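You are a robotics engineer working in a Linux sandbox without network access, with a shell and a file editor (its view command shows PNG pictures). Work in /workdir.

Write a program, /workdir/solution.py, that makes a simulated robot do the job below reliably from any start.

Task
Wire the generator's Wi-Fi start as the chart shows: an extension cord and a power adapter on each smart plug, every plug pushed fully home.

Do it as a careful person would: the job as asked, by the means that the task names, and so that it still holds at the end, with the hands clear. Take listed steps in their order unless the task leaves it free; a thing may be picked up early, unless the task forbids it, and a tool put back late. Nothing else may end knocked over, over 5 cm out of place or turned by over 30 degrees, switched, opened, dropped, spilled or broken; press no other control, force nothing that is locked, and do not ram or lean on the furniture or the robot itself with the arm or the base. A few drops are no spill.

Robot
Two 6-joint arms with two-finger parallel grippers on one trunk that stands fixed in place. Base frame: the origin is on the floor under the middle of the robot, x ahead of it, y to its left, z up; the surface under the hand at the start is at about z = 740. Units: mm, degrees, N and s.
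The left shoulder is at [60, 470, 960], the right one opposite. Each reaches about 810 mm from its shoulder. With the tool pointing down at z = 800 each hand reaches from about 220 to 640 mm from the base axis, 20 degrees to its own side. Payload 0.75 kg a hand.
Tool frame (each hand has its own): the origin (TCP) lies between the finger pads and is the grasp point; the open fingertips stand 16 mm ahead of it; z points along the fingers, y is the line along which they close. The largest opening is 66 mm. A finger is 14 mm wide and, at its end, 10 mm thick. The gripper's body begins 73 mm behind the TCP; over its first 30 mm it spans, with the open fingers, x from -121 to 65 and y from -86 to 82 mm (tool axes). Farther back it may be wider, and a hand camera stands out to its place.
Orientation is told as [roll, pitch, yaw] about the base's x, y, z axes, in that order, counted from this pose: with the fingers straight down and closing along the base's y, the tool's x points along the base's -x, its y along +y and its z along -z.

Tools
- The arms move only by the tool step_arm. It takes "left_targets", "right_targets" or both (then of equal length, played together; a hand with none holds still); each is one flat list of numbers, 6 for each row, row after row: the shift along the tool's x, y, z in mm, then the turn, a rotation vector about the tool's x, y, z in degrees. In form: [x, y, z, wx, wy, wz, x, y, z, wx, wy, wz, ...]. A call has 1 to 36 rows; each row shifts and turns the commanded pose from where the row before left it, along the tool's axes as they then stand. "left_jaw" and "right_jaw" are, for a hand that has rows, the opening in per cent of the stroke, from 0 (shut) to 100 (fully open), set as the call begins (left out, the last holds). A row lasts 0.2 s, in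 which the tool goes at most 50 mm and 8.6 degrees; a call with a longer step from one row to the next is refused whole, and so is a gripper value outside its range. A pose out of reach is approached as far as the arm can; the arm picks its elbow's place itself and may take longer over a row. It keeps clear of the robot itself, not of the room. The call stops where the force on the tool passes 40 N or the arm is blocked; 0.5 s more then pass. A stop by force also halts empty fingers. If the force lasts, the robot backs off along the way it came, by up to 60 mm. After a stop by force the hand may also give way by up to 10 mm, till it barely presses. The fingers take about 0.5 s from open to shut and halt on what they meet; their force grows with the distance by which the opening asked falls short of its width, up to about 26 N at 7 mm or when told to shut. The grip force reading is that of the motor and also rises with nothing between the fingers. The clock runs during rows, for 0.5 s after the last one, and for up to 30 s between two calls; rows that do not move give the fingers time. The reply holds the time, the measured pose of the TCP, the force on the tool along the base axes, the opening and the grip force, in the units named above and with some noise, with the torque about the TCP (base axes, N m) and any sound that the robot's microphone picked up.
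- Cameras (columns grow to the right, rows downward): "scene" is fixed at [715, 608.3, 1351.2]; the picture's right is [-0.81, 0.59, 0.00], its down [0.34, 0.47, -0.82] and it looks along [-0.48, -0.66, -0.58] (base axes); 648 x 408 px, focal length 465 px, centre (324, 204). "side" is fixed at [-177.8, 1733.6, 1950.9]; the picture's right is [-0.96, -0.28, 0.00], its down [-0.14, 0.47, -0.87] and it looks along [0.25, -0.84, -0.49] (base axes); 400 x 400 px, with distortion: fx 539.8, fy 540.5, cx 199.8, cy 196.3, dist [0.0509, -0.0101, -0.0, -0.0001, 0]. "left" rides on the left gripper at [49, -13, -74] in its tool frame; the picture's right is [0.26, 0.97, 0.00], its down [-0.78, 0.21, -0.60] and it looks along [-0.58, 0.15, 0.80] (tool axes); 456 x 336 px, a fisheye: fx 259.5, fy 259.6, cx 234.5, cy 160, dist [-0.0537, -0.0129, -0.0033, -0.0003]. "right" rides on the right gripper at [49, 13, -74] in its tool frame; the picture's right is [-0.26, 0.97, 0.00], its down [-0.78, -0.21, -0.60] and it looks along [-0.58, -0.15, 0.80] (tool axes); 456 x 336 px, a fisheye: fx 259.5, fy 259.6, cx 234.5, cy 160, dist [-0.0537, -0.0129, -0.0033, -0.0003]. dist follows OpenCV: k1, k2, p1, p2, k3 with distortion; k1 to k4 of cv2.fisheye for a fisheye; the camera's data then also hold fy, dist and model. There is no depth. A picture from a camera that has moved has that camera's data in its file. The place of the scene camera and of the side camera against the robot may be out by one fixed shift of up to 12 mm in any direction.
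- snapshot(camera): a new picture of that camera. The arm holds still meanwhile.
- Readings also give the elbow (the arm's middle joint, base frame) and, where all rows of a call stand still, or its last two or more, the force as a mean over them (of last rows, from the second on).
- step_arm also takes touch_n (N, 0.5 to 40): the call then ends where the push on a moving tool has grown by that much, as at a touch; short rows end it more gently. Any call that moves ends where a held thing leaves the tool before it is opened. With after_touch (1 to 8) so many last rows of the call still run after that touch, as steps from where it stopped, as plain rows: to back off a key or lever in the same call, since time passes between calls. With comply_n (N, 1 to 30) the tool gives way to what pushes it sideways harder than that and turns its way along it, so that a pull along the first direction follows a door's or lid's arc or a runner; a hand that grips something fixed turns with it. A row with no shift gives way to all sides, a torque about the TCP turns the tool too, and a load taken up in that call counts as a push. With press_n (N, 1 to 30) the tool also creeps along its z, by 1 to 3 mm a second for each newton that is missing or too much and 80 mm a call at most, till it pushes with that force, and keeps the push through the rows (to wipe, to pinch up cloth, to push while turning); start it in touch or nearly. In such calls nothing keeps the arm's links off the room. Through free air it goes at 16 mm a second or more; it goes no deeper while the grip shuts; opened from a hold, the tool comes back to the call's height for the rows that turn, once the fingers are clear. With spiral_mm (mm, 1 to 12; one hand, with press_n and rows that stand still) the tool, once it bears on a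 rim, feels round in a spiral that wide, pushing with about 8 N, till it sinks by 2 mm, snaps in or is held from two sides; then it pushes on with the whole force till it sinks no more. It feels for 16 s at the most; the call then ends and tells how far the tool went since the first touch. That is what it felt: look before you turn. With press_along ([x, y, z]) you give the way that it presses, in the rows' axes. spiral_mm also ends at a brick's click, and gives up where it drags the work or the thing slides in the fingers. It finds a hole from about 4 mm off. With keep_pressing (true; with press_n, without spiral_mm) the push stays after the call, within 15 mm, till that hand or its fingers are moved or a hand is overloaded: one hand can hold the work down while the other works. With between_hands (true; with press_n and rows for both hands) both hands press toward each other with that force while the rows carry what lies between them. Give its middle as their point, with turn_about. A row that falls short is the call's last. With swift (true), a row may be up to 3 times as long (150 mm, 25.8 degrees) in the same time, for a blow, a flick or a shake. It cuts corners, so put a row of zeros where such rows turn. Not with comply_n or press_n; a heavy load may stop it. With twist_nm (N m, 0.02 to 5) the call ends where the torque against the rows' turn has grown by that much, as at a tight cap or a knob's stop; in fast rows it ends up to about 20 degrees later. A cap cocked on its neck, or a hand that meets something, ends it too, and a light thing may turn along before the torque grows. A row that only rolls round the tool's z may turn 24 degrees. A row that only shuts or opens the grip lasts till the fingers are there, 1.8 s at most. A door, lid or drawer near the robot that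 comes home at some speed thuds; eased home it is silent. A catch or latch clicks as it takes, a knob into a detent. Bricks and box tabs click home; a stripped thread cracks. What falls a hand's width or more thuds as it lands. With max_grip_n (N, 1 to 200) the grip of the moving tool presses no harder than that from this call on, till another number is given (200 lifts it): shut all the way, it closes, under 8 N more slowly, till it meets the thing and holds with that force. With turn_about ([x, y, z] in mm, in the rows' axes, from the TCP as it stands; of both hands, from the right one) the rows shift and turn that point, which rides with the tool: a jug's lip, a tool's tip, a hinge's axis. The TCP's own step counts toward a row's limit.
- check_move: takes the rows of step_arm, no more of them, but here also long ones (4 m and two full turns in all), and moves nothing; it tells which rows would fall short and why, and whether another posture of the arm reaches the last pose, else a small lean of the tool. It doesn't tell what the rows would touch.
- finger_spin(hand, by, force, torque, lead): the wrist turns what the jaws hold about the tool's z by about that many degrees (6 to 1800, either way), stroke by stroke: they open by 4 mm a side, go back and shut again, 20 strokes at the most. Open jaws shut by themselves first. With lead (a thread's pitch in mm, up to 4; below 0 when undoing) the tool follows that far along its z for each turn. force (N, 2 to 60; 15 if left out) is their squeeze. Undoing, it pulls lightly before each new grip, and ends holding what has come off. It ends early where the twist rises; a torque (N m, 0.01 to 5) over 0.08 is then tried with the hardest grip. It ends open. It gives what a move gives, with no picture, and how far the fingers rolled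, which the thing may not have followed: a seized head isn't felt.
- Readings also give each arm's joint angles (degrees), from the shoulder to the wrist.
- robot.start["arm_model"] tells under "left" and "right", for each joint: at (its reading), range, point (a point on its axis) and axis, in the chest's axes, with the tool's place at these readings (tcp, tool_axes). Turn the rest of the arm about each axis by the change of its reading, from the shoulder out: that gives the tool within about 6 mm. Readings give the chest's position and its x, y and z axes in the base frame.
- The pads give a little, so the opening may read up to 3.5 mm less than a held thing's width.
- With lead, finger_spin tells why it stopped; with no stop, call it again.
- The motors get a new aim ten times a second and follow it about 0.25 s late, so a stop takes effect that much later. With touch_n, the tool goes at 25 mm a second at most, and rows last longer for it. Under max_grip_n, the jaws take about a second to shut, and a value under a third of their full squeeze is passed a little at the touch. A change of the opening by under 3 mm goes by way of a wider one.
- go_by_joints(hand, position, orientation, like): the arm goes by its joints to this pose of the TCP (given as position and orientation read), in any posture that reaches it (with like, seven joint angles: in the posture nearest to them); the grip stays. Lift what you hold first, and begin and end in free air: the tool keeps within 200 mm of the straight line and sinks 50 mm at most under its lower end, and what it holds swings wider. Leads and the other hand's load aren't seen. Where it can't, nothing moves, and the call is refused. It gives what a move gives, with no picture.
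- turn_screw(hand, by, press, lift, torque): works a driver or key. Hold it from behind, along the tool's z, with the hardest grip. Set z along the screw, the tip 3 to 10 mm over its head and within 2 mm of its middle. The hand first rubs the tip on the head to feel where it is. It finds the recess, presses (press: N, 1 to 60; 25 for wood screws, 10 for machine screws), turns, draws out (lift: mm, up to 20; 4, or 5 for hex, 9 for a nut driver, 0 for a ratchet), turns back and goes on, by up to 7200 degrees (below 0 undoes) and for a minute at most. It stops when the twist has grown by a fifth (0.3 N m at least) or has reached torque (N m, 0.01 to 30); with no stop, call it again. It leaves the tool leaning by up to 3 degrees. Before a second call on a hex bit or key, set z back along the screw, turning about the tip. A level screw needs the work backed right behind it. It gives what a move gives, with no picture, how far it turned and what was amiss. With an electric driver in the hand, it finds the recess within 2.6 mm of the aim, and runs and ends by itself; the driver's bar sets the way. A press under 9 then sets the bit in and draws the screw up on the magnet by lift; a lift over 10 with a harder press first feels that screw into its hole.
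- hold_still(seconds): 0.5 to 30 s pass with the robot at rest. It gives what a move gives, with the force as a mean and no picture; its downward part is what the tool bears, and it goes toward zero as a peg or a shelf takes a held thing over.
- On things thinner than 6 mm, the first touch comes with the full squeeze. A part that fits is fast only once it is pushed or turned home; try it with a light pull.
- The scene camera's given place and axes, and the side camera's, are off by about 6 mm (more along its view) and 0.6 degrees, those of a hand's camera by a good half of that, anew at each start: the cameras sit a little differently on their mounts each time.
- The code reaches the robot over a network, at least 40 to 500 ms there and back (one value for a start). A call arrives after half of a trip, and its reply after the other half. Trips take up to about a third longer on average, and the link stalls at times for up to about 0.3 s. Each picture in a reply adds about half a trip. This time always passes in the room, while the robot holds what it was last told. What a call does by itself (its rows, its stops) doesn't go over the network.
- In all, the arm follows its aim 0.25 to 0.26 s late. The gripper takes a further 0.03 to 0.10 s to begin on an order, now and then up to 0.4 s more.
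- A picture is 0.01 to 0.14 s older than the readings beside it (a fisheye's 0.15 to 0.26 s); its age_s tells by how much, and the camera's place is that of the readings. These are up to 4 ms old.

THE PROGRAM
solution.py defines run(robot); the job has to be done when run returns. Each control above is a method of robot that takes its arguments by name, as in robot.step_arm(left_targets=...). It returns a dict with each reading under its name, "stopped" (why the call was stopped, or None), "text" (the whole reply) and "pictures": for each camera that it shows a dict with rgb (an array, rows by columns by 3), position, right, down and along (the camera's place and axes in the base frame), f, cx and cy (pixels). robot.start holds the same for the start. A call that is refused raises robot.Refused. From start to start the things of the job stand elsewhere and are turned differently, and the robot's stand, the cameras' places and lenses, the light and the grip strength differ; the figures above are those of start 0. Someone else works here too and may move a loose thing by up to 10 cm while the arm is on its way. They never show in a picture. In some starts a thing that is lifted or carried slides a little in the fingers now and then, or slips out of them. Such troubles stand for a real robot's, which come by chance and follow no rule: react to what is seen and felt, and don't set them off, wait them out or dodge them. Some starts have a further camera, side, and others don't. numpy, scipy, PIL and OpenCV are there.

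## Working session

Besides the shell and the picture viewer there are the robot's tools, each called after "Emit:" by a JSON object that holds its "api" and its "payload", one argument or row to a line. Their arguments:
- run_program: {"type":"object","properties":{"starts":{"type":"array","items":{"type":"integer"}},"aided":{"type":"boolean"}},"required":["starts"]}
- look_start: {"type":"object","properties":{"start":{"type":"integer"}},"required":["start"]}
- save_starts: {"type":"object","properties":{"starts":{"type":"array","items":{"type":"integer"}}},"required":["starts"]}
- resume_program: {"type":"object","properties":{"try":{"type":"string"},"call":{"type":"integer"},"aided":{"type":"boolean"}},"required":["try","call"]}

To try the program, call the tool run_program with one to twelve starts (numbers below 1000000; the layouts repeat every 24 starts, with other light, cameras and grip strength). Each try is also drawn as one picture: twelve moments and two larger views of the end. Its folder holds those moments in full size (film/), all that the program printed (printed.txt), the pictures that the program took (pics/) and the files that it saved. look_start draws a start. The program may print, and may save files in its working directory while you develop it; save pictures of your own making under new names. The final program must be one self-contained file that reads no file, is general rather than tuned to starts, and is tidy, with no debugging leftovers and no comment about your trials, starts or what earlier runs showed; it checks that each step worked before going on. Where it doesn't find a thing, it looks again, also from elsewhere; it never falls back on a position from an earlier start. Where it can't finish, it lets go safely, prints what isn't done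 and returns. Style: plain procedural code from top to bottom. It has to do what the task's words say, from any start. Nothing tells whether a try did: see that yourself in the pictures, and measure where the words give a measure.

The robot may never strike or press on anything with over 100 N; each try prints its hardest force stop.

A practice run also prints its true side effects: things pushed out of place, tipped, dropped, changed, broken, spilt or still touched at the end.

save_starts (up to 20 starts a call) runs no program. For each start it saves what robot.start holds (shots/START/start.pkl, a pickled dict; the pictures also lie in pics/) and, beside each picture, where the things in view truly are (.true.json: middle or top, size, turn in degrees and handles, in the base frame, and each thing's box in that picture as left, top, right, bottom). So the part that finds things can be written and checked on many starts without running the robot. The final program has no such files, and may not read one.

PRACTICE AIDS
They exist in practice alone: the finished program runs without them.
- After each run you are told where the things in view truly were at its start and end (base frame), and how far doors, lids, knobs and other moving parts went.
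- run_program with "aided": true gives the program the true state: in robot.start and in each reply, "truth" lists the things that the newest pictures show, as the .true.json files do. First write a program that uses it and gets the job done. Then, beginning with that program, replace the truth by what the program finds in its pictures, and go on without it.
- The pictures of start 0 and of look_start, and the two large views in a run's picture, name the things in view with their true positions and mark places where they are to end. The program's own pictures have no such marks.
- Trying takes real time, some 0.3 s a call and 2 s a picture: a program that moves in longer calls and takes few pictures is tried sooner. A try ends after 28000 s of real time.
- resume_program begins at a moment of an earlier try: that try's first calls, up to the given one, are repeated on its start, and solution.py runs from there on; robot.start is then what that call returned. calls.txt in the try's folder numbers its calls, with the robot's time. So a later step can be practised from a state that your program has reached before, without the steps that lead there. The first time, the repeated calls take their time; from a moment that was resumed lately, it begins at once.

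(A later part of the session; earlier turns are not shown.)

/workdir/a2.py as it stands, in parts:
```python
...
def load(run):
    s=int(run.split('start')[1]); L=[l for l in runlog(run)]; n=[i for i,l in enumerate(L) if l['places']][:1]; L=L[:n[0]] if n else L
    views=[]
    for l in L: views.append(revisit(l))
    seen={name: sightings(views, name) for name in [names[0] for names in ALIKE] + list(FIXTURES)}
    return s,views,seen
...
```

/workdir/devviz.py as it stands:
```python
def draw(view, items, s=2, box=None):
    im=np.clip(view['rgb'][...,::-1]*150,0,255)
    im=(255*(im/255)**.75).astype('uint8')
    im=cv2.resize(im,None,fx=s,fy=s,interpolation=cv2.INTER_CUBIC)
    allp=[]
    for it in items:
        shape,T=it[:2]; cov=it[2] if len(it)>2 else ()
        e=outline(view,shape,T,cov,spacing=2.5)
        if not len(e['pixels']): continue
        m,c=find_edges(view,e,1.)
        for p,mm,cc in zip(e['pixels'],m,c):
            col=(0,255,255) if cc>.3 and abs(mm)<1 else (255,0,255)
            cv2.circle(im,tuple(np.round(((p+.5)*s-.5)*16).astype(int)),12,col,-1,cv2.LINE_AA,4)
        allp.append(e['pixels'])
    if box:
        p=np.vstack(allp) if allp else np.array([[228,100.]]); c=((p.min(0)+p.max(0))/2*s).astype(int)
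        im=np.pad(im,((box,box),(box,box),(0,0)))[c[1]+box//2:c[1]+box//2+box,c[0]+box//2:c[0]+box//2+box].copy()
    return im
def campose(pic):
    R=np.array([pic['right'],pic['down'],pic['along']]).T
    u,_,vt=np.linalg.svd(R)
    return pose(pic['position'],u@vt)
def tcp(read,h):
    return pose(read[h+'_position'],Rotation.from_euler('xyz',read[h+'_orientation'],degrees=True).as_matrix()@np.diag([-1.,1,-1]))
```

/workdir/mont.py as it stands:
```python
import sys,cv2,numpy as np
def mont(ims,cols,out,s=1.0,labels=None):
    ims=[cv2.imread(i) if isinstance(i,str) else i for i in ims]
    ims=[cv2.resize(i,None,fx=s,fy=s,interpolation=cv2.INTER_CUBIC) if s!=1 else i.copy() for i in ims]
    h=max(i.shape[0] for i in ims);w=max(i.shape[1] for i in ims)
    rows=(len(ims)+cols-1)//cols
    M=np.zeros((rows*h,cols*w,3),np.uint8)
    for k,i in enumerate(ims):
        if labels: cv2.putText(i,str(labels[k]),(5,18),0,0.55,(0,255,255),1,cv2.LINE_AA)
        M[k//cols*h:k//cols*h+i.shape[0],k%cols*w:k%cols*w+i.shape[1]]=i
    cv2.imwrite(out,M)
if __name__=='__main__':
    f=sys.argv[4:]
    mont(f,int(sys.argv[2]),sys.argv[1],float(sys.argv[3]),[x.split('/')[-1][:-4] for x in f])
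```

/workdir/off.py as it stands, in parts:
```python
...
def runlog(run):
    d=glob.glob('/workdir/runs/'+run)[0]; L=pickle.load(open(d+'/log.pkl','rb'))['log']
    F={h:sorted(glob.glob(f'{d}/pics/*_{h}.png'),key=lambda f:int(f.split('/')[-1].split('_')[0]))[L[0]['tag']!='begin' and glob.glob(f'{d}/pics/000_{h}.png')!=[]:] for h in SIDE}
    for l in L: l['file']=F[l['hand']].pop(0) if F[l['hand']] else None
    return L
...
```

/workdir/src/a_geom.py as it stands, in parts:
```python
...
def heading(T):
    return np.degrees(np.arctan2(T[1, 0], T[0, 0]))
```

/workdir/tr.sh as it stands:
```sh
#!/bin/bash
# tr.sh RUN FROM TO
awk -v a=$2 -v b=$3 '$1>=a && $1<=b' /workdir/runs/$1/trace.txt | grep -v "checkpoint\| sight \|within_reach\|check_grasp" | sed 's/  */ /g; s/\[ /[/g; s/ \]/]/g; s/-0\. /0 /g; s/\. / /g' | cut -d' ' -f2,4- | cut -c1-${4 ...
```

```bash
cd /workdir && ./tr.sh 031_start38 339 790 120 | grep "join\|plug_into\|fetch\|take \|put_down\|meet \|TROUBLE\|TEXT\|glance\|opening\|before" | head -70; python3 show.py 031_start38 '("look_at",)' 0.5 '(0,0,456,336)' nodots; python3 - <<'E'
import pickle
L=pickle.load(open('/workdir/runs/031_start38/log.pkl','rb'))['log']
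print([(l['call'],l['hand'][0],l['tag'][:4]) for l in L if 640<l['call']<800 and l['tag']!='measure'])
E
```

```text
339 join green socket 0 green smart plug [0 0 0.]/180
339 glance left green socket [336.2 175.6 750.5] 0 200
342 glance right green smart plug [515.6 37.9 755.5] 0 200
342 glance right green smart plug [515.6 37.9 755.5] -50 270
344 fetch green smart plug  0 right
345 glance left green smart plug [518.2 38.3 755.5] 0 200
347 take left green smart plug G((-18.5, 5.1) f0 s0 t-35) False
352 before shutting: miss (base) [0.3 -0.3 -0.3] F [-4.3 4.4 1.5]
354 opening 61.3
354 put_down left [380 -63 756.]/89
359 glance right green smart plug [380.2 -80.8 757.2] 0 200
361 take right green smart plug G((-18.5, 5.1) f0 s0 t32) True
370 before shutting: miss (base) [-0.3 -0.9 0.] F [0.4 -0.1 2.1]
372 opening 61.5
374 glance left green socket [336.1 174.8 750.5] 0 200
376 take left green socket G((-14, 0) f0 s0 t32) True
381 before shutting: miss (base) [0.6 -1.3 0.8] F [-1 0.8 0.7]
383 opening 25.8
384 meet [333 145 798.]/-103 [312 68 793.]/78
408 TEXT ['heard: snap']
411 glance left green plug [393.9 152.5 750.5]
414 put_down right [309 131 756.]/78
418 join red smart plug 180 STOP adapter [-37 0 0.]/0
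419 glance left red smart plug [614.5 11.2 755.5] 0 200
419 glance left red smart plug [614.5 11.2 755.5] -50 270
421 fetch red smart plug  0 left
421 fetch red smart plug  8 left
421 take left red smart plug G((-18.5, 22) f90 s-12 t-50) False
428 before shutting: miss (base) [0.6 -1.4 0.6] F [-4.6 5.4 3.3]
430 opening 35.9
430 put_down left [551 128 756.]/109
434 glance left red smart plug [557.7 107.9 757.8] 0 200
437 glance right STOP adapter [475.7 -123.8 755.] 0 200
439 take right STOP adapter G((-18, 0) f0 s0 t35) True
446 before shutting: miss (base) [-0.7 1.2 -0.3] F [-2.6 -2.1 1.2]
448 opening 55.4
450 glance left red smart plug [555.2 107.4 755.5] 0 200
452 take left red smart plug G((-18.5, 5.1) f180 s0 t32) True
463 before shutting: miss (base) [-1.2 0.4 -0.4] F [-1.3 1.8 2.7]
465 opening 61.4
466 meet [509 20 812.]/-90 [514 -62 814.]/90
501 TROUBLE the STOP adapter is not seen at the red smart plug
503 put_down right [501 -117 755.]/91
509 put_down left [521 56 756.]/91
514 join red smart plug 180 STOP adapter [-37 0 0.]/0
514 glance left red smart plug [520.2 37.1 757.9] 0 200
517 glance right STOP adapter [502.5 -133.9 759.1] 0 200
519 take right STOP adapter G((-18, 0) f0 s0 t35) True
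526 before shutting: miss (base) [-0.1 0.3 0.6] F [-3.7 -1.6 1.2]
528 opening 55.4
530 glance left red smart plug [521.4 36.5 755.5] 0 200
532 take left red smart plug G((-18.5, 5.1) f180 s0 t35) True
539 before shutting: miss (base) [-1.3 0.2 0.7] F [-3 1.8 2.]
541 opening 61.3
542 meet [488 5 813.]/-90 [493 -77 813.]/90
580 TEXT ['heard: snap']
584 put_down left [408 -98 756.]/105
588 join orange socket 0 red smart plug [0 0 0.]/180
588 glance left orange socket [372.9 34.7 750.5] 0 200
591 glance right red smart plug [413.2 -116.2 759.8] 0 200
593 take right red smart plug G((-18.5, 5.1) f0 s0 t35) True
602 before shutting: miss (base) [2.5 -0.9 0.8] F [-3.5 -2 1.7]
604 opening 61.2
606 glance left orange socket [374.1 34.9 750.5] 0 200
608 take left orange socket G((-14, 0) f0 s0 t29) True
613 before shutting: miss (base) [-0.4 1.4 1.] F [-2.2 2.8 6.1]
615 opening 25.9
616 meet [356 11 798.]/-102 [334 -68 795.]/79
640 TEXT ['heard: snap']
643 glance left orange plug [422.7 -4.3 750.4]
[(651, 'l', 'look'), (653, 'l', 'sigh'), (655, 'l', 'sigh'), (657, 'l', 'sigh'), (661, 'l', 'chec'), (663, 'l', 'chec'), (690, 'l', 'look'), (692, 'l', 'look'), (694, 'l', 'look'), (696, 'l', 'sigh'), (698, 'l', 'sigh'), (707, 'l', 'look'), (709, 'l', 'sigh'), (711, 'l', 'sigh'), (713, 'l', 'sigh'), (715, 'l', 'sigh'), (725, 'l', 'look'), (727, 'l', 'sigh'), (729, 'l', 'sigh'), (731, 'l', 'sigh'), (739, 'l', 'look'), (741, 'l', 'sigh'), (743, 'l', 'sigh'), (752, 'l', 'look'), (754, 'l', 'sigh'), (756, 'l', 'sigh'), (758, 'l', 'sigh'), (767, 'l', 'look'), (769, 'l', 'sigh'), (771, 'l', 'sigh'), (773, 'l', 'sigh'), (787, 'l', 'look'), (789, 'l', 'look'), (791, 'l', 'look'), (793, 'l', 'look'), (795, 'l', 'look'), (797, 'l', 'look'), (799, 'l', 'look')]
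```

```bash
cd /workdir && ./tr.sh 031_start38 640 790 120 | grep "join\|plug_into\|fetch\|take \|put_down\|meet \|TROUBLE\|TEXT\|glance\|opening\|before\|make_way" | head -70; python3 show.py 031_start38 '[651,661,690,692,694,696,707,725,731,739,752,767,773,787,789]' 0.8 '(0,0,456,336)' nodots
```

```text
640 TEXT ['heard: snap']
643 glance left orange plug [422.7 -4.3 750.4]
644 put_down right [331 -4 756.]/78
648 plug_into_box orange plug outlet STOP
649 glance left orange plug [428.4 7.3 750.5] 0 200
651 take left orange plug G((-14, 0) f0 s0 t32) True
658 before shutting: miss (base) [0.4 -0.6 1.1] F [-4.2 4.8 3.2]
660 opening 25.5
685 TEXT ['heard: snap']
688 plug_into_box green plug outlet START
688 glance left green plug [397.6 144.9 750.5] 0 200
690 glance left green plug [397.6 144.9 750.5] -50 270
692 glance left green plug [337.6 214.9 750.5] 0 250
694 fetch green plug  0 left
694 take left green plug G((-75, 0) f180 s-12 t-24) False
699 before shutting: miss (base) [-0.3 0.4 -0.4] F [-2.1 1.8 0.8]
701 opening 6.0
701 put_down left [493 96 750.]/-82
705 glance left green plug [492.4 110.3 751.] 0 200
707 fetch green plug  0 left
707 take left green plug G((-75, 0) f180 s-12 t-24) False
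717 before shutting: miss (base) [1.5 1.1 2.6] F [-8.3 8.5 11.2]
719 opening 6.6
719 put_down left [410 180 750.]/-70
723 glance left green plug [405.5 192.2 753.3] 0 200
725 fetch green plug  0 left
725 take left green plug G((-105, 0) f0 s12 t35) False
732 before shutting: miss (base) [1.2 1.2 3.7] F [-13.9 8.9 16.8]
733 TROUBLE something is in the way at the green plug
737 plug_into_box green plug outlet START
737 glance left green plug [427.8 203.9 750.5] 0 200
739 fetch green plug  0 left
739 take left green plug G((-14, 0) f180 s0 t24) False
744 before shutting: miss (base) [0.1 -0.7 0.4] F [-7.5 4.3 4.6]
746 opening 25.6
746 put_down left [498 217 750.]/-65
750 glance left green plug [493.4 228.3 750.7] 0 200
752 fetch green plug  0 left
752 take left green plug G((-14, 0) f0 s0 t-24) False
759 before shutting: miss (base) [-1 -0.5 0.9] F [7.3 -5 -2.1]
761 opening 25.2
761 put_down left [442 319 750.]/-55
765 glance left green plug [433.4 326.2 750.7] 0 200
767 fetch green plug  0 left
767 take left green plug G((-75, 0) f180 s0 t0) False
774 before shutting: miss (base) [-1.4 -0.8 0.8] F [-3.3 1.1 2.3]
776 opening 5.6
776 put_down left [332 307 750.]/-65
777 TEXT ['heard: thud']
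780 glance left green plug [323.6 319.2 750.2] 0 200
781 TEXT ['stopped in row 3 (left hand): the force on the tool passed its limit at 40 N (the readings are from after the
781 TROUBLE stopped in row 3 (left hand): the force on the tool passed its limit at 40 N (the readings are from after th
785 plug_into_box green plug outlet START
785 glance left green plug [323.6 319.2 750.2] 0 200
787 glance left green plug [323.6 319.2 750.2] -50 270
789 glance left green plug [263.6 389.2 750.2] 0 250
```

View /workdir/v/a.png

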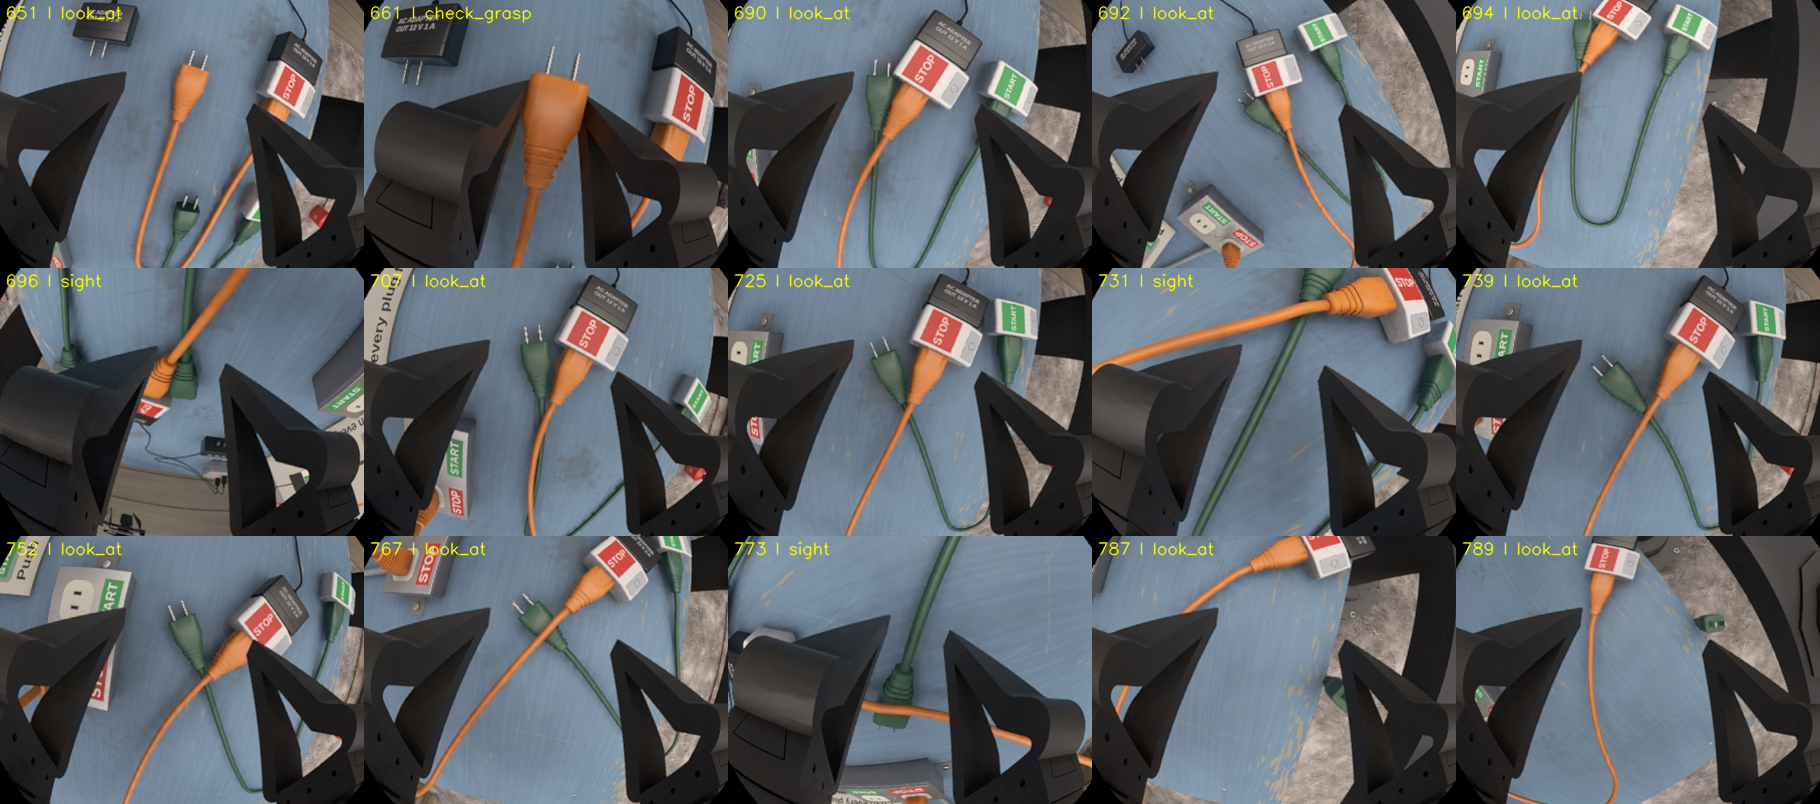

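```bash
cd /workdir && python3 - <<'E'
import glob,cv2
from mont import mont
ims=[];lab=[]
for d in sorted(glob.glob('runs/031_start*')+glob.glob('runs/029_start*')):
    f=sorted(glob.glob(d+'/film/*'))
    im=cv2.imread(f[-1]); ims.append(cv2.resize(im,(456,287))); lab.append(d[5:])
print(f)
mont(ims,4,'v/a.png',1,lab)
E
```

```text
['runs/031_start59/film/00_0s.png', 'runs/031_start59/film/01_65s.png', 'runs/031_start59/film/02_143s.png', 'runs/031_start59/film/03_200s.png', 'runs/031_start59/film/04_335s.png', 'runs/031_start59/film/05_475s.png', 'runs/031_start59/film/06_738s.png', 'runs/031_start59/film/07_1019s.png', 'runs/031_start59/film/08_1262s.png', 'runs/031_start59/film/09_1481s.png', 'runs/031_start59/film/10_1834s.png', 'runs/031_start59/film/11_2121s.png']
```

View /workdir/v/a.png

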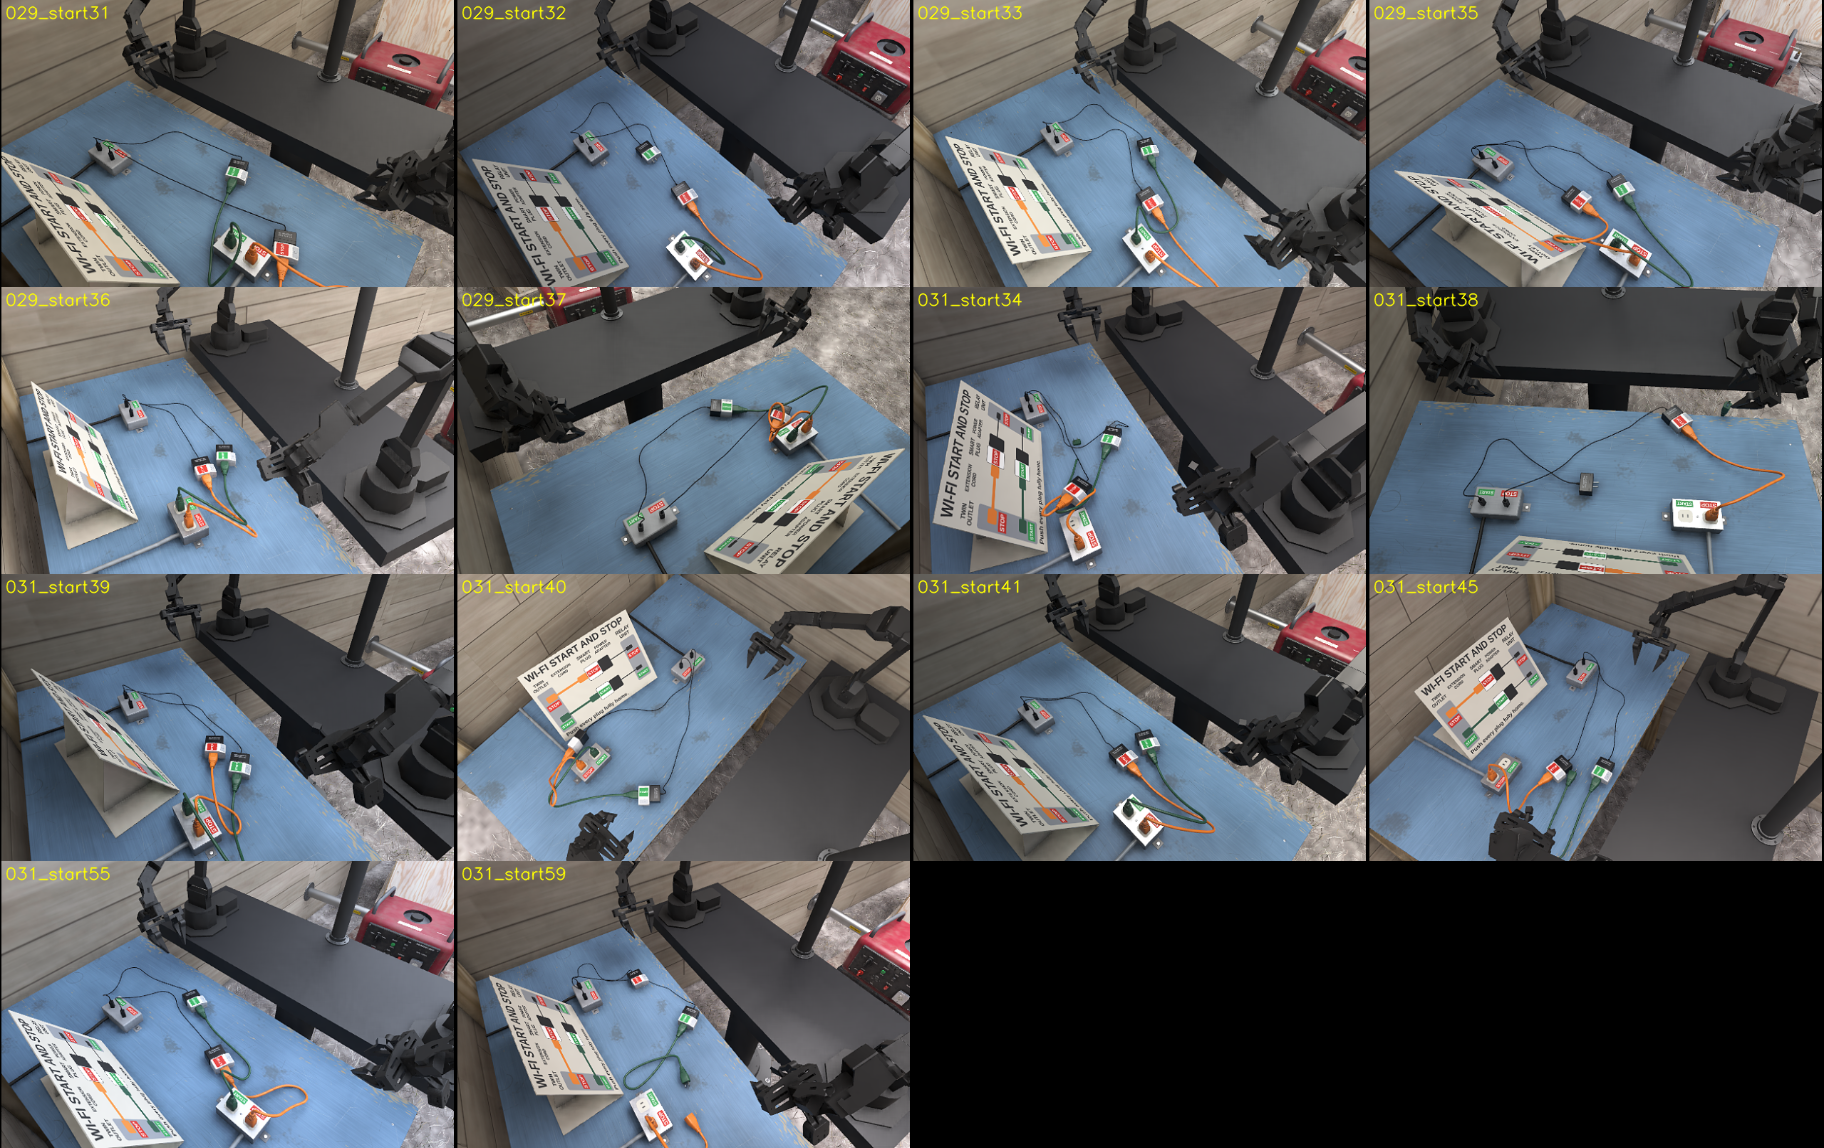

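```bash
cd /workdir && cat > s35.py <<'E'
exec(open('off.py').read())
ims=[];lab=[]
for s in range(24):
    p=pickle.load(open(f'shots/{s}/start.pkl','rb'))['pictures']['scene']
    sc=.62; H,W=int(520*sc),int(720*sc)
    v,u=np.indices((H,W)); P=np.dstack([740-v/sc,500-u/sc,np.full((H,W),745.)])-p['position']
    c=np.dstack([P@np.array(p[k]) for k in ('right','down','along')])
    im=cv2.remap(np.ascontiguousarray(p['rgb'][...,::-1]),np.float32(c[...,0]/c[...,2]*p['f']+p['cx']),np.float32(c[...,1]/c[...,2]*p['f']+p['cy']),cv2.INTER_LINEAR)
    ims.append(cv2.resize(im,None,fx=.69,fy=.69,interpolation=cv2.INTER_AREA)); lab.append(str(s))
mont(ims,6,'v/a.png',1,lab)
E
python3 s35.py
```

```text
(no output)
```

View /workdir/v/a.png

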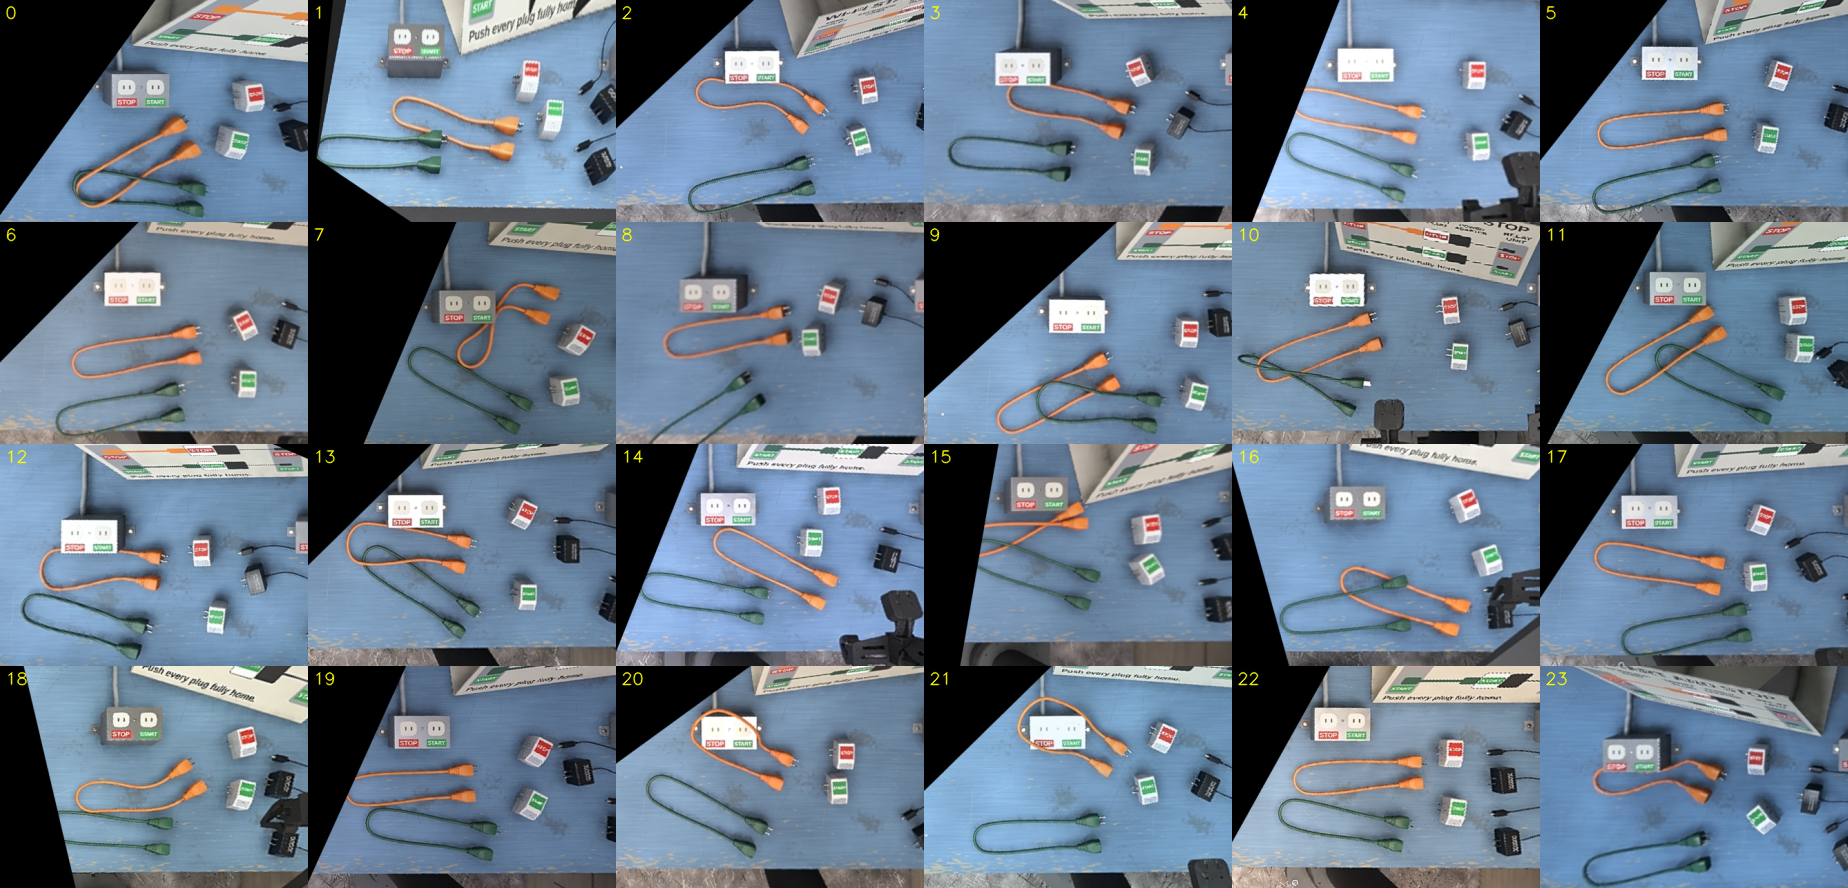

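```bash
cd /workdir && ./tr.sh 031_start38 488 503 170 | grep -v run_up; F="join\|plug_into\|fetch\|take \|put_down\|meet \|TROUBLE\|TEXT\|opening\|before\|make_way\|hand_over"; echo 39; ./tr.sh 031_start39 325 605 130 | grep "$F"; echo 40;  ./tr.sh 031_start40 470 520 130 | grep "$F"; echo 41; ./tr.sh 031_start41 45 284 130 | grep "$F"
```

```text
489 pair [0.97, 0.37, 0.91, 0.49] dX [-1 0 0 -0.1 1.2 0.] slip [0 0 0 -0.1 0 -0.] [0 0 0 0.1 -0.1 0.]
489 tips [0.7 -2.2 4.2] ang [-0.6 -1.4 0.1]
492 pair [0.98, 0.35, 0.91, 0.38] dX [-0.9 -0.4 1.1 0.3 0.8 0.1] slip [0 0 0 0 0.1 0.] [0 0 0 0 0 -0.]
492 tips [0.5 -1.6 3.5] ang [-0.6 -1.4 -0.1]
495 pair [0.98, 0.35, 0.92, 0.36] dX [-0.9 -0.1 1 0.2 0.5 0.1] slip [0 0 0 -0.1 -0.2 -0.] [0 0 0 0 0.1 -0.]
495 tips [0.8 -1.9 3.8] ang [-0.8 -0.9 -0.1]
498 pair [0.96, 0.33, 0.92, 0.36] dX [-0.5 0.1 1.9 0.5 1.2 0.1] slip [0.5 0.1 -3.1 0.1 -0.2 0.3] [0 0 0 0 -0.1 0.]
498 tips [0 -2.3 2.3] ang [-1 -1.5 0.]
501 pair [0.97, 0.34, 0.92, 0.31] dX [-0.4 0.2 0.9 0.3 0.6 0.2] slip [-0.1 0 -0.2 0.1 0.6 0.] [0 0 0 0 0.1 0.]
501 TROUBLE the STOP adapter is not seen at the red smart plug
501 recover
503 lay_down right
503 put_down right [501 -117 755.]/91
39
327 before shutting: miss (base) [0 -0.1 1.7] F [-4.7 4.4 5.4]
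329 opening 6.6
329 put_down left [499 35 750.]/-60
339 fetch orange socket  0 left
339 take left orange socket G((-75, 0) f0 s12 t12) False
346 before shutting: miss (base) [1.3 -2 5.2] F [-4.1 3.8 15.8]
347 TROUBLE something is in the way at the orange socket
351 join orange socket 0 red smart plug [0 0 0.]/180
353 fetch orange socket  0 left
353 fetch orange socket  8 left
353 take left orange socket G((-75, 0) f0 s0 t12) False
358 before shutting: miss (base) [0 -1.3 6.6] F [-3.6 5.1 14.6]
359 TROUBLE something is in the way at the orange socket
363 join orange socket 0 red smart plug [0 0 0.]/180
365 fetch orange socket  0 left
368 take right red smart plug G((-18.5, 5.1) f0 s0 t35) True
376 before shutting: miss (base) [0.9 1.4 1.1] F [-1.4 -0.4 1.1]
378 opening 61.0
382 TROUBLE the orange socket is out of reach
384 put_down right [485 -81 756.]/89
390 plug_into_box orange plug outlet STOP
392 fetch orange plug  0 left
392 take left orange plug G((-105, 0) f180 s0 t0) False
399 before shutting: miss (base) [-0.3 -0.5 -0.6] F [-3 2.1 0.4]
401 opening 6.0
401 put_down left [539 55 750.]/-57
407 fetch orange plug  0 left
407 take left orange plug G((-105, 0) f180 s-12 t0) False
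412 before shutting: miss (base) [0.8 0.3 6.] F [-4.8 6.8 9.]
413 TROUBLE something is in the way at the orange plug
417 plug_into_box orange plug outlet STOP
419 fetch orange plug  0 left
419 fetch orange plug  8 left
419 take left orange plug G((-75, 0) f180 s0 t-12) False
424 before shutting: miss (base) [2.3 -2 9.1] F [-8.9 6.3 12.1]
425 TROUBLE something is in the way at the orange plug
429 plug_into_box orange plug outlet STOP
431 fetch orange plug  0 left
431 take left orange plug G((-105, 0) f180 s12 t0) False
436 before shutting: miss (base) [0.9 -0.2 4.8] F [-8.6 6.5 8.4]
437 TROUBLE something is in the way at the orange plug
441 plug_into_box green plug outlet START
445 take left green plug G((-14, 0) f0 s0 t35) True
450 before shutting: miss (base) [0.4 1.3 0.6] F [-2.5 2.3 1.9]
452 opening 25.6
482 TEXT ['heard: snap']
485 join orange socket 0 red smart plug [0 0 0.]/180
487 fetch orange socket  0 left
487 take left orange socket G((-14, 0) f0 s0 t12) False
494 before shutting: miss (base) [-1.1 -0.1 -0.1] F [0.3 -0.7 1.2]
496 opening 25.8
496 put_down left [498 29 750.]/-81
505 take right red smart plug G((-18.5, 5.1) f0 s0 t35) True
512 before shutting: miss (base) [-1.6 -0.1 0.6] F [-2.8 -1.2 2.5]
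514 opening 61.0
518 take left orange socket G((-14, 0) f0 s0 t35) True
523 before shutting: miss (base) [1.4 -0.7 0.6] F [-0.6 -0.1 0.4]
525 opening 25.6
526 meet [504 10 798.]/-91 [499 -70 794.]/90
551 TEXT ['heard: snap']
557 put_down right [499 -7 756.]/104
561 plug_into_box orange plug outlet STOP
564 fetch orange plug  0 left
564 take left orange plug G((-40, 0) f180 s0 t-24) False
571 before shutting: miss (base) [1.1 -0.1 0.7] F [-4.6 3.3 2.6]
573 opening 19.6
573 put_down left [489 212 750.]/-4
579 fetch orange plug  0 left
579 take left orange plug G((-75, 0) f180 s0 t0) False
587 TROUBLE the orange plug is not where it was
591 plug_into_box orange plug outlet STOP
593 take left orange plug G((-14, 0) f0 s4 t29) True
599 before shutting: miss (base) [-3 1.6 -1.] F [-3.6 4.2 6.8]
601 opening 26.1
40
475 before shutting: miss (base) [-1.1 -0.6 0.7] F [0.6 -1.6 4.3]
477 opening 25.7
477 put_down left [347 87 750.]/-108
483 fetch orange socket  0 left
483 fetch orange socket  8 left
483 take left orange socket G((-14, 0) f0 s0 t-24) False
488 TROUBLE something is in the way at the orange socket
492 join orange socket 0 red smart plug [0 0 0.]/180
494 fetch orange socket  0 left
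494 fetch orange socket  8 left
494 take left orange socket G((-14, 0) f0 s0 t-24) False
499 before shutting: miss (base) [0.1 -1.7 1.5] F [-0.8 -1 2.]
501 opening 25.8
501 put_down left [489 160 750.]/-88
507 fetch orange socket  0 left
507 take left orange socket G((-14, 0) f0 s0 t-12) False
512 before shutting: miss (base) [-0.1 0.9 -0.2] F [6.2 -4.9 -1.3]
514 opening 25.7
514 put_down left [509 167 750.]/-77
41
45 TEXT ['heard: snap']
48 plug_into_box STOP barrel relay STOP
50 fetch STOP barrel  0 right
50 take right STOP barrel G((-12, 0) f0 s-12 t12) False
60 before shutting: miss (base) [0.5 0.1 0.5] F [1.5 1 1.2]
62 opening 11.7
62 put_down right [501 -170 746.]/89
68 fetch STOP barrel  0 right
68 take right STOP barrel G((-12, 0) f0 s0 t0) False
73 before shutting: miss (base) [-2.7 0.3 1.8] F [-6.9 -3.8 7.3]
75 opening 11.7
75 put_down right [480 -186 746.]/97
81 fetch STOP barrel  0 right
81 take right STOP barrel G((-12, 0) f0 s0 t0) False
87 before shutting: miss (base) [2 2.3 2.] F [1.9 1.9 5.5]
89 opening 11.6
89 put_down right [455 -211 746.]/116
95 fetch STOP barrel  0 right
95 take right STOP barrel G((-12, 0) f0 s0 t0) False
100 before shutting: miss (base) [1.2 0.8 0.1] F [-3.1 -2 0.9]
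102 opening 11.9
102 put_down right [451 -207 746.]/116
108 fetch STOP barrel  0 right
108 take right STOP barrel G((-12, 0) f0 s0 t0) False
113 before shutting: miss (base) [-1.4 0.1 -0.1] F [-4.9 -2.8 2.5]
115 opening 11.8
115 put_down right [450 -207 746.]/116
121 fetch STOP barrel  0 right
121 take right STOP barrel G((-12, 0) f0 s0 t0) False
126 before shutting: miss (base) [0.2 -0.1 0.8] F [-1.7 -1.5 1.2]
128 opening 11.7
128 put_down right [447 -207 746.]/116
132 TROUBLE the STOP barrel is out of reach
136 plug_into_box STOP barrel relay STOP
138 fetch STOP barrel  0 right
138 take right STOP barrel G((-12, 0) f0 s0 t0) False
143 before shutting: miss (base) [0.4 0.4 0.1] F [-3.1 -2.4 2.]
145 opening 11.9
145 put_down right [446 -206 746.]/116
151 fetch STOP barrel  0 right
151 take right STOP barrel G((-12, 0) f0 s0 t0) False
156 before shutting: miss (base) [-1 -0.2 0.2] F [-3.7 -1.3 0.5]
158 opening 12.0
158 put_down right [444 -205 746.]/115
164 fetch STOP barrel  0 right
164 take right STOP barrel G((-12, 0) f0 s0 t0) False
169 before shutting: miss (base) [-0.7 -0.5 -0.2] F [-3.6 -2 2.4]
171 opening 11.8
171 put_down right [442 -204 746.]/117
177 fetch STOP barrel  0 right
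177 take right STOP barrel G((-12, 0) f0 s0 t0) False
182 before shutting: miss (base) [0.2 0.2 0.2] F [-2.4 -1.1 1.2]
184 opening 11.4
184 put_down right [439 -205 746.]/119
190 fetch STOP barrel  0 right
190 take right STOP barrel G((-12, 0) f0 s0 t0) False
195 before shutting: miss (base) [-1.1 0.1 -0.] F [-4 -1.8 2.7]
197 opening 11.6
197 put_down right [436 -204 746.]/118
203 fetch STOP barrel  0 right
203 take right STOP barrel G((-12, 0) f0 s0 t0) False
208 before shutting: miss (base) [-2.1 -1.4 0.2] F [-3.4 -1.9 1.2]
210 opening 11.7
210 put_down right [434 -205 746.]/118
214 TROUBLE the STOP barrel is out of reach
218 plug_into_box STOP barrel relay STOP
220 fetch STOP barrel  0 right
220 take right STOP barrel G((-12, 0) f0 s0 t0) False
227 before shutting: miss (base) [-0.5 0.6 1.] F [-1.9 -1.6 1.4]
229 opening 11.8
229 put_down right [432 -206 746.]/118
235 fetch STOP barrel  0 right
235 take right STOP barrel G((-12, 0) f0 s0 t0) False
240 before shutting: miss (base) [0.4 -0.2 0.1] F [-2.4 -0.9 1.8]
242 opening 12.0
242 put_down right [430 -206 746.]/119
248 fetch STOP barrel  0 right
248 take right STOP barrel G((-12, 0) f0 s0 t0) False
253 before shutting: miss (base) [-1.1 -0.6 0.7] F [-3.6 -2.1 0.9]
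255 opening 11.9
255 put_down right [429 -205 746.]/116
261 fetch STOP barrel  0 right
261 take right STOP barrel G((-12, 0) f0 s0 t0) False
266 before shutting: miss (base) [0.2 -0.1 0.9] F [-3.6 -1.6 0.2]
268 opening 11.9
268 put_down right [426 -205 746.]/120
274 take right STOP barrel G((-12, 0) f0 s-10 t29) True
279 before shutting: miss (base) [-0.9 0.5 -0.1] F [-5.5 -1.5 4.2]
281 opening 11.8
```

```bash
cd /workdir && python3 - <<'E'
exec(open('off.py').read())
for l in runlog('031_start41'):
    if 48<l['call']<140 and l['tag'] in('sight','look_at'): T=l['places']['STOP barrel']; print(l['call'],l['tag'],T[:3,3].round(),round(heading(T)), 'adapters',[(l['places'][n][:2,3].round(),round(heading(l['places'][n]))) for n in ('START adapter','STOP adapter')])
E
python3 show.py 031_start41 '[50,68,81,95,108,138,274]' 0.9 '(0,0,456,336)' nodots; python3 show.py 031_start41 '[50,68,81,95,108,138,274]' 0.9 '(0,0,456,336)' nodots;  cp v/a.png v/b.png;  python3 show.py 031_start39 '[321,339,345,353,365,392,407,411,419,431,487,564,579,586,587,593]' 0.8 '(0,0,456,336)' nodots
```

```text
50 look_at [515. -71. 747.] 119 adapters [(array([ 333., -214.]), 99), (array([ 459., -102.]), 119)]
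52 sight [515. -71. 746.] 119 adapters [(array([ 333., -214.]), 99), (array([ 459., -102.]), 119)]
54 sight [516. -72. 746.] 119 adapters [(array([ 333., -214.]), 99), (array([ 459., -102.]), 119)]
56 sight [515. -72. 747.] 119 adapters [(array([ 333., -214.]), 99), (array([ 459., -102.]), 119)]
58 sight [515. -71. 746.] 119 adapters [(array([ 333., -214.]), 99), (array([ 459., -102.]), 119)]
68 look_at [ 502. -169.  751.] 89 adapters [(array([ 333., -214.]), 99), (array([ 459., -102.]), 119)]
70 sight [ 494. -169.  746.] 127 adapters [(array([ 333., -214.]), 99), (array([ 459., -102.]), 117)]
72 sight [ 495. -170.  747.] 127 adapters [(array([ 333., -214.]), 99), (array([ 459., -102.]), 117)]
81 look_at [ 481. -185.  748.] 98 adapters [(array([ 333., -214.]), 99), (array([ 459., -102.]), 117)]
83 sight [ 470. -195.  746.] 146 adapters [(array([ 333., -214.]), 99), (array([ 460., -103.]), 114)]
85 sight [ 472. -197.  746.] 145 adapters [(array([ 333., -214.]), 99), (array([ 460., -103.]), 114)]
95 look_at [ 457. -210.  748.] 116 adapters [(array([ 333., -214.]), 99), (array([ 460., -103.]), 114)]
97 sight [ 446. -212.  746.] 146 adapters [(array([ 333., -214.]), 99), (array([ 460., -103.]), 114)]
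99 sight [ 447. -213.  747.] 146 adapters [(array([ 333., -214.]), 99), (array([ 460., -103.]), 114)]
108 look_at [ 453. -207.  747.] 116 adapters [(array([ 333., -214.]), 99), (array([ 460., -103.]), 114)]
110 sight [ 445. -211.  746.] 146 adapters [(array([ 333., -214.]), 99), (array([ 460., -103.]), 114)]
112 sight [ 446. -212.  747.] 145 adapters [(array([ 333., -214.]), 99), (array([ 460., -103.]), 114)]
121 look_at [ 450. -206.  747.] 116 adapters [(array([ 333., -214.]), 99), (array([ 460., -103.]), 114)]
123 sight [ 442. -212.  746.] 146 adapters [(array([ 333., -214.]), 99), (array([ 460., -103.]), 114)]
125 sight [ 443. -213.  747.] 145 adapters [(array([ 333., -214.]), 99), (array([ 460., -103.]), 114)]
138 look_at [ 449. -207.  747.] 116 adapters [(array([ 333., -214.]), 99), (array([ 460., -103.]), 114)]
```

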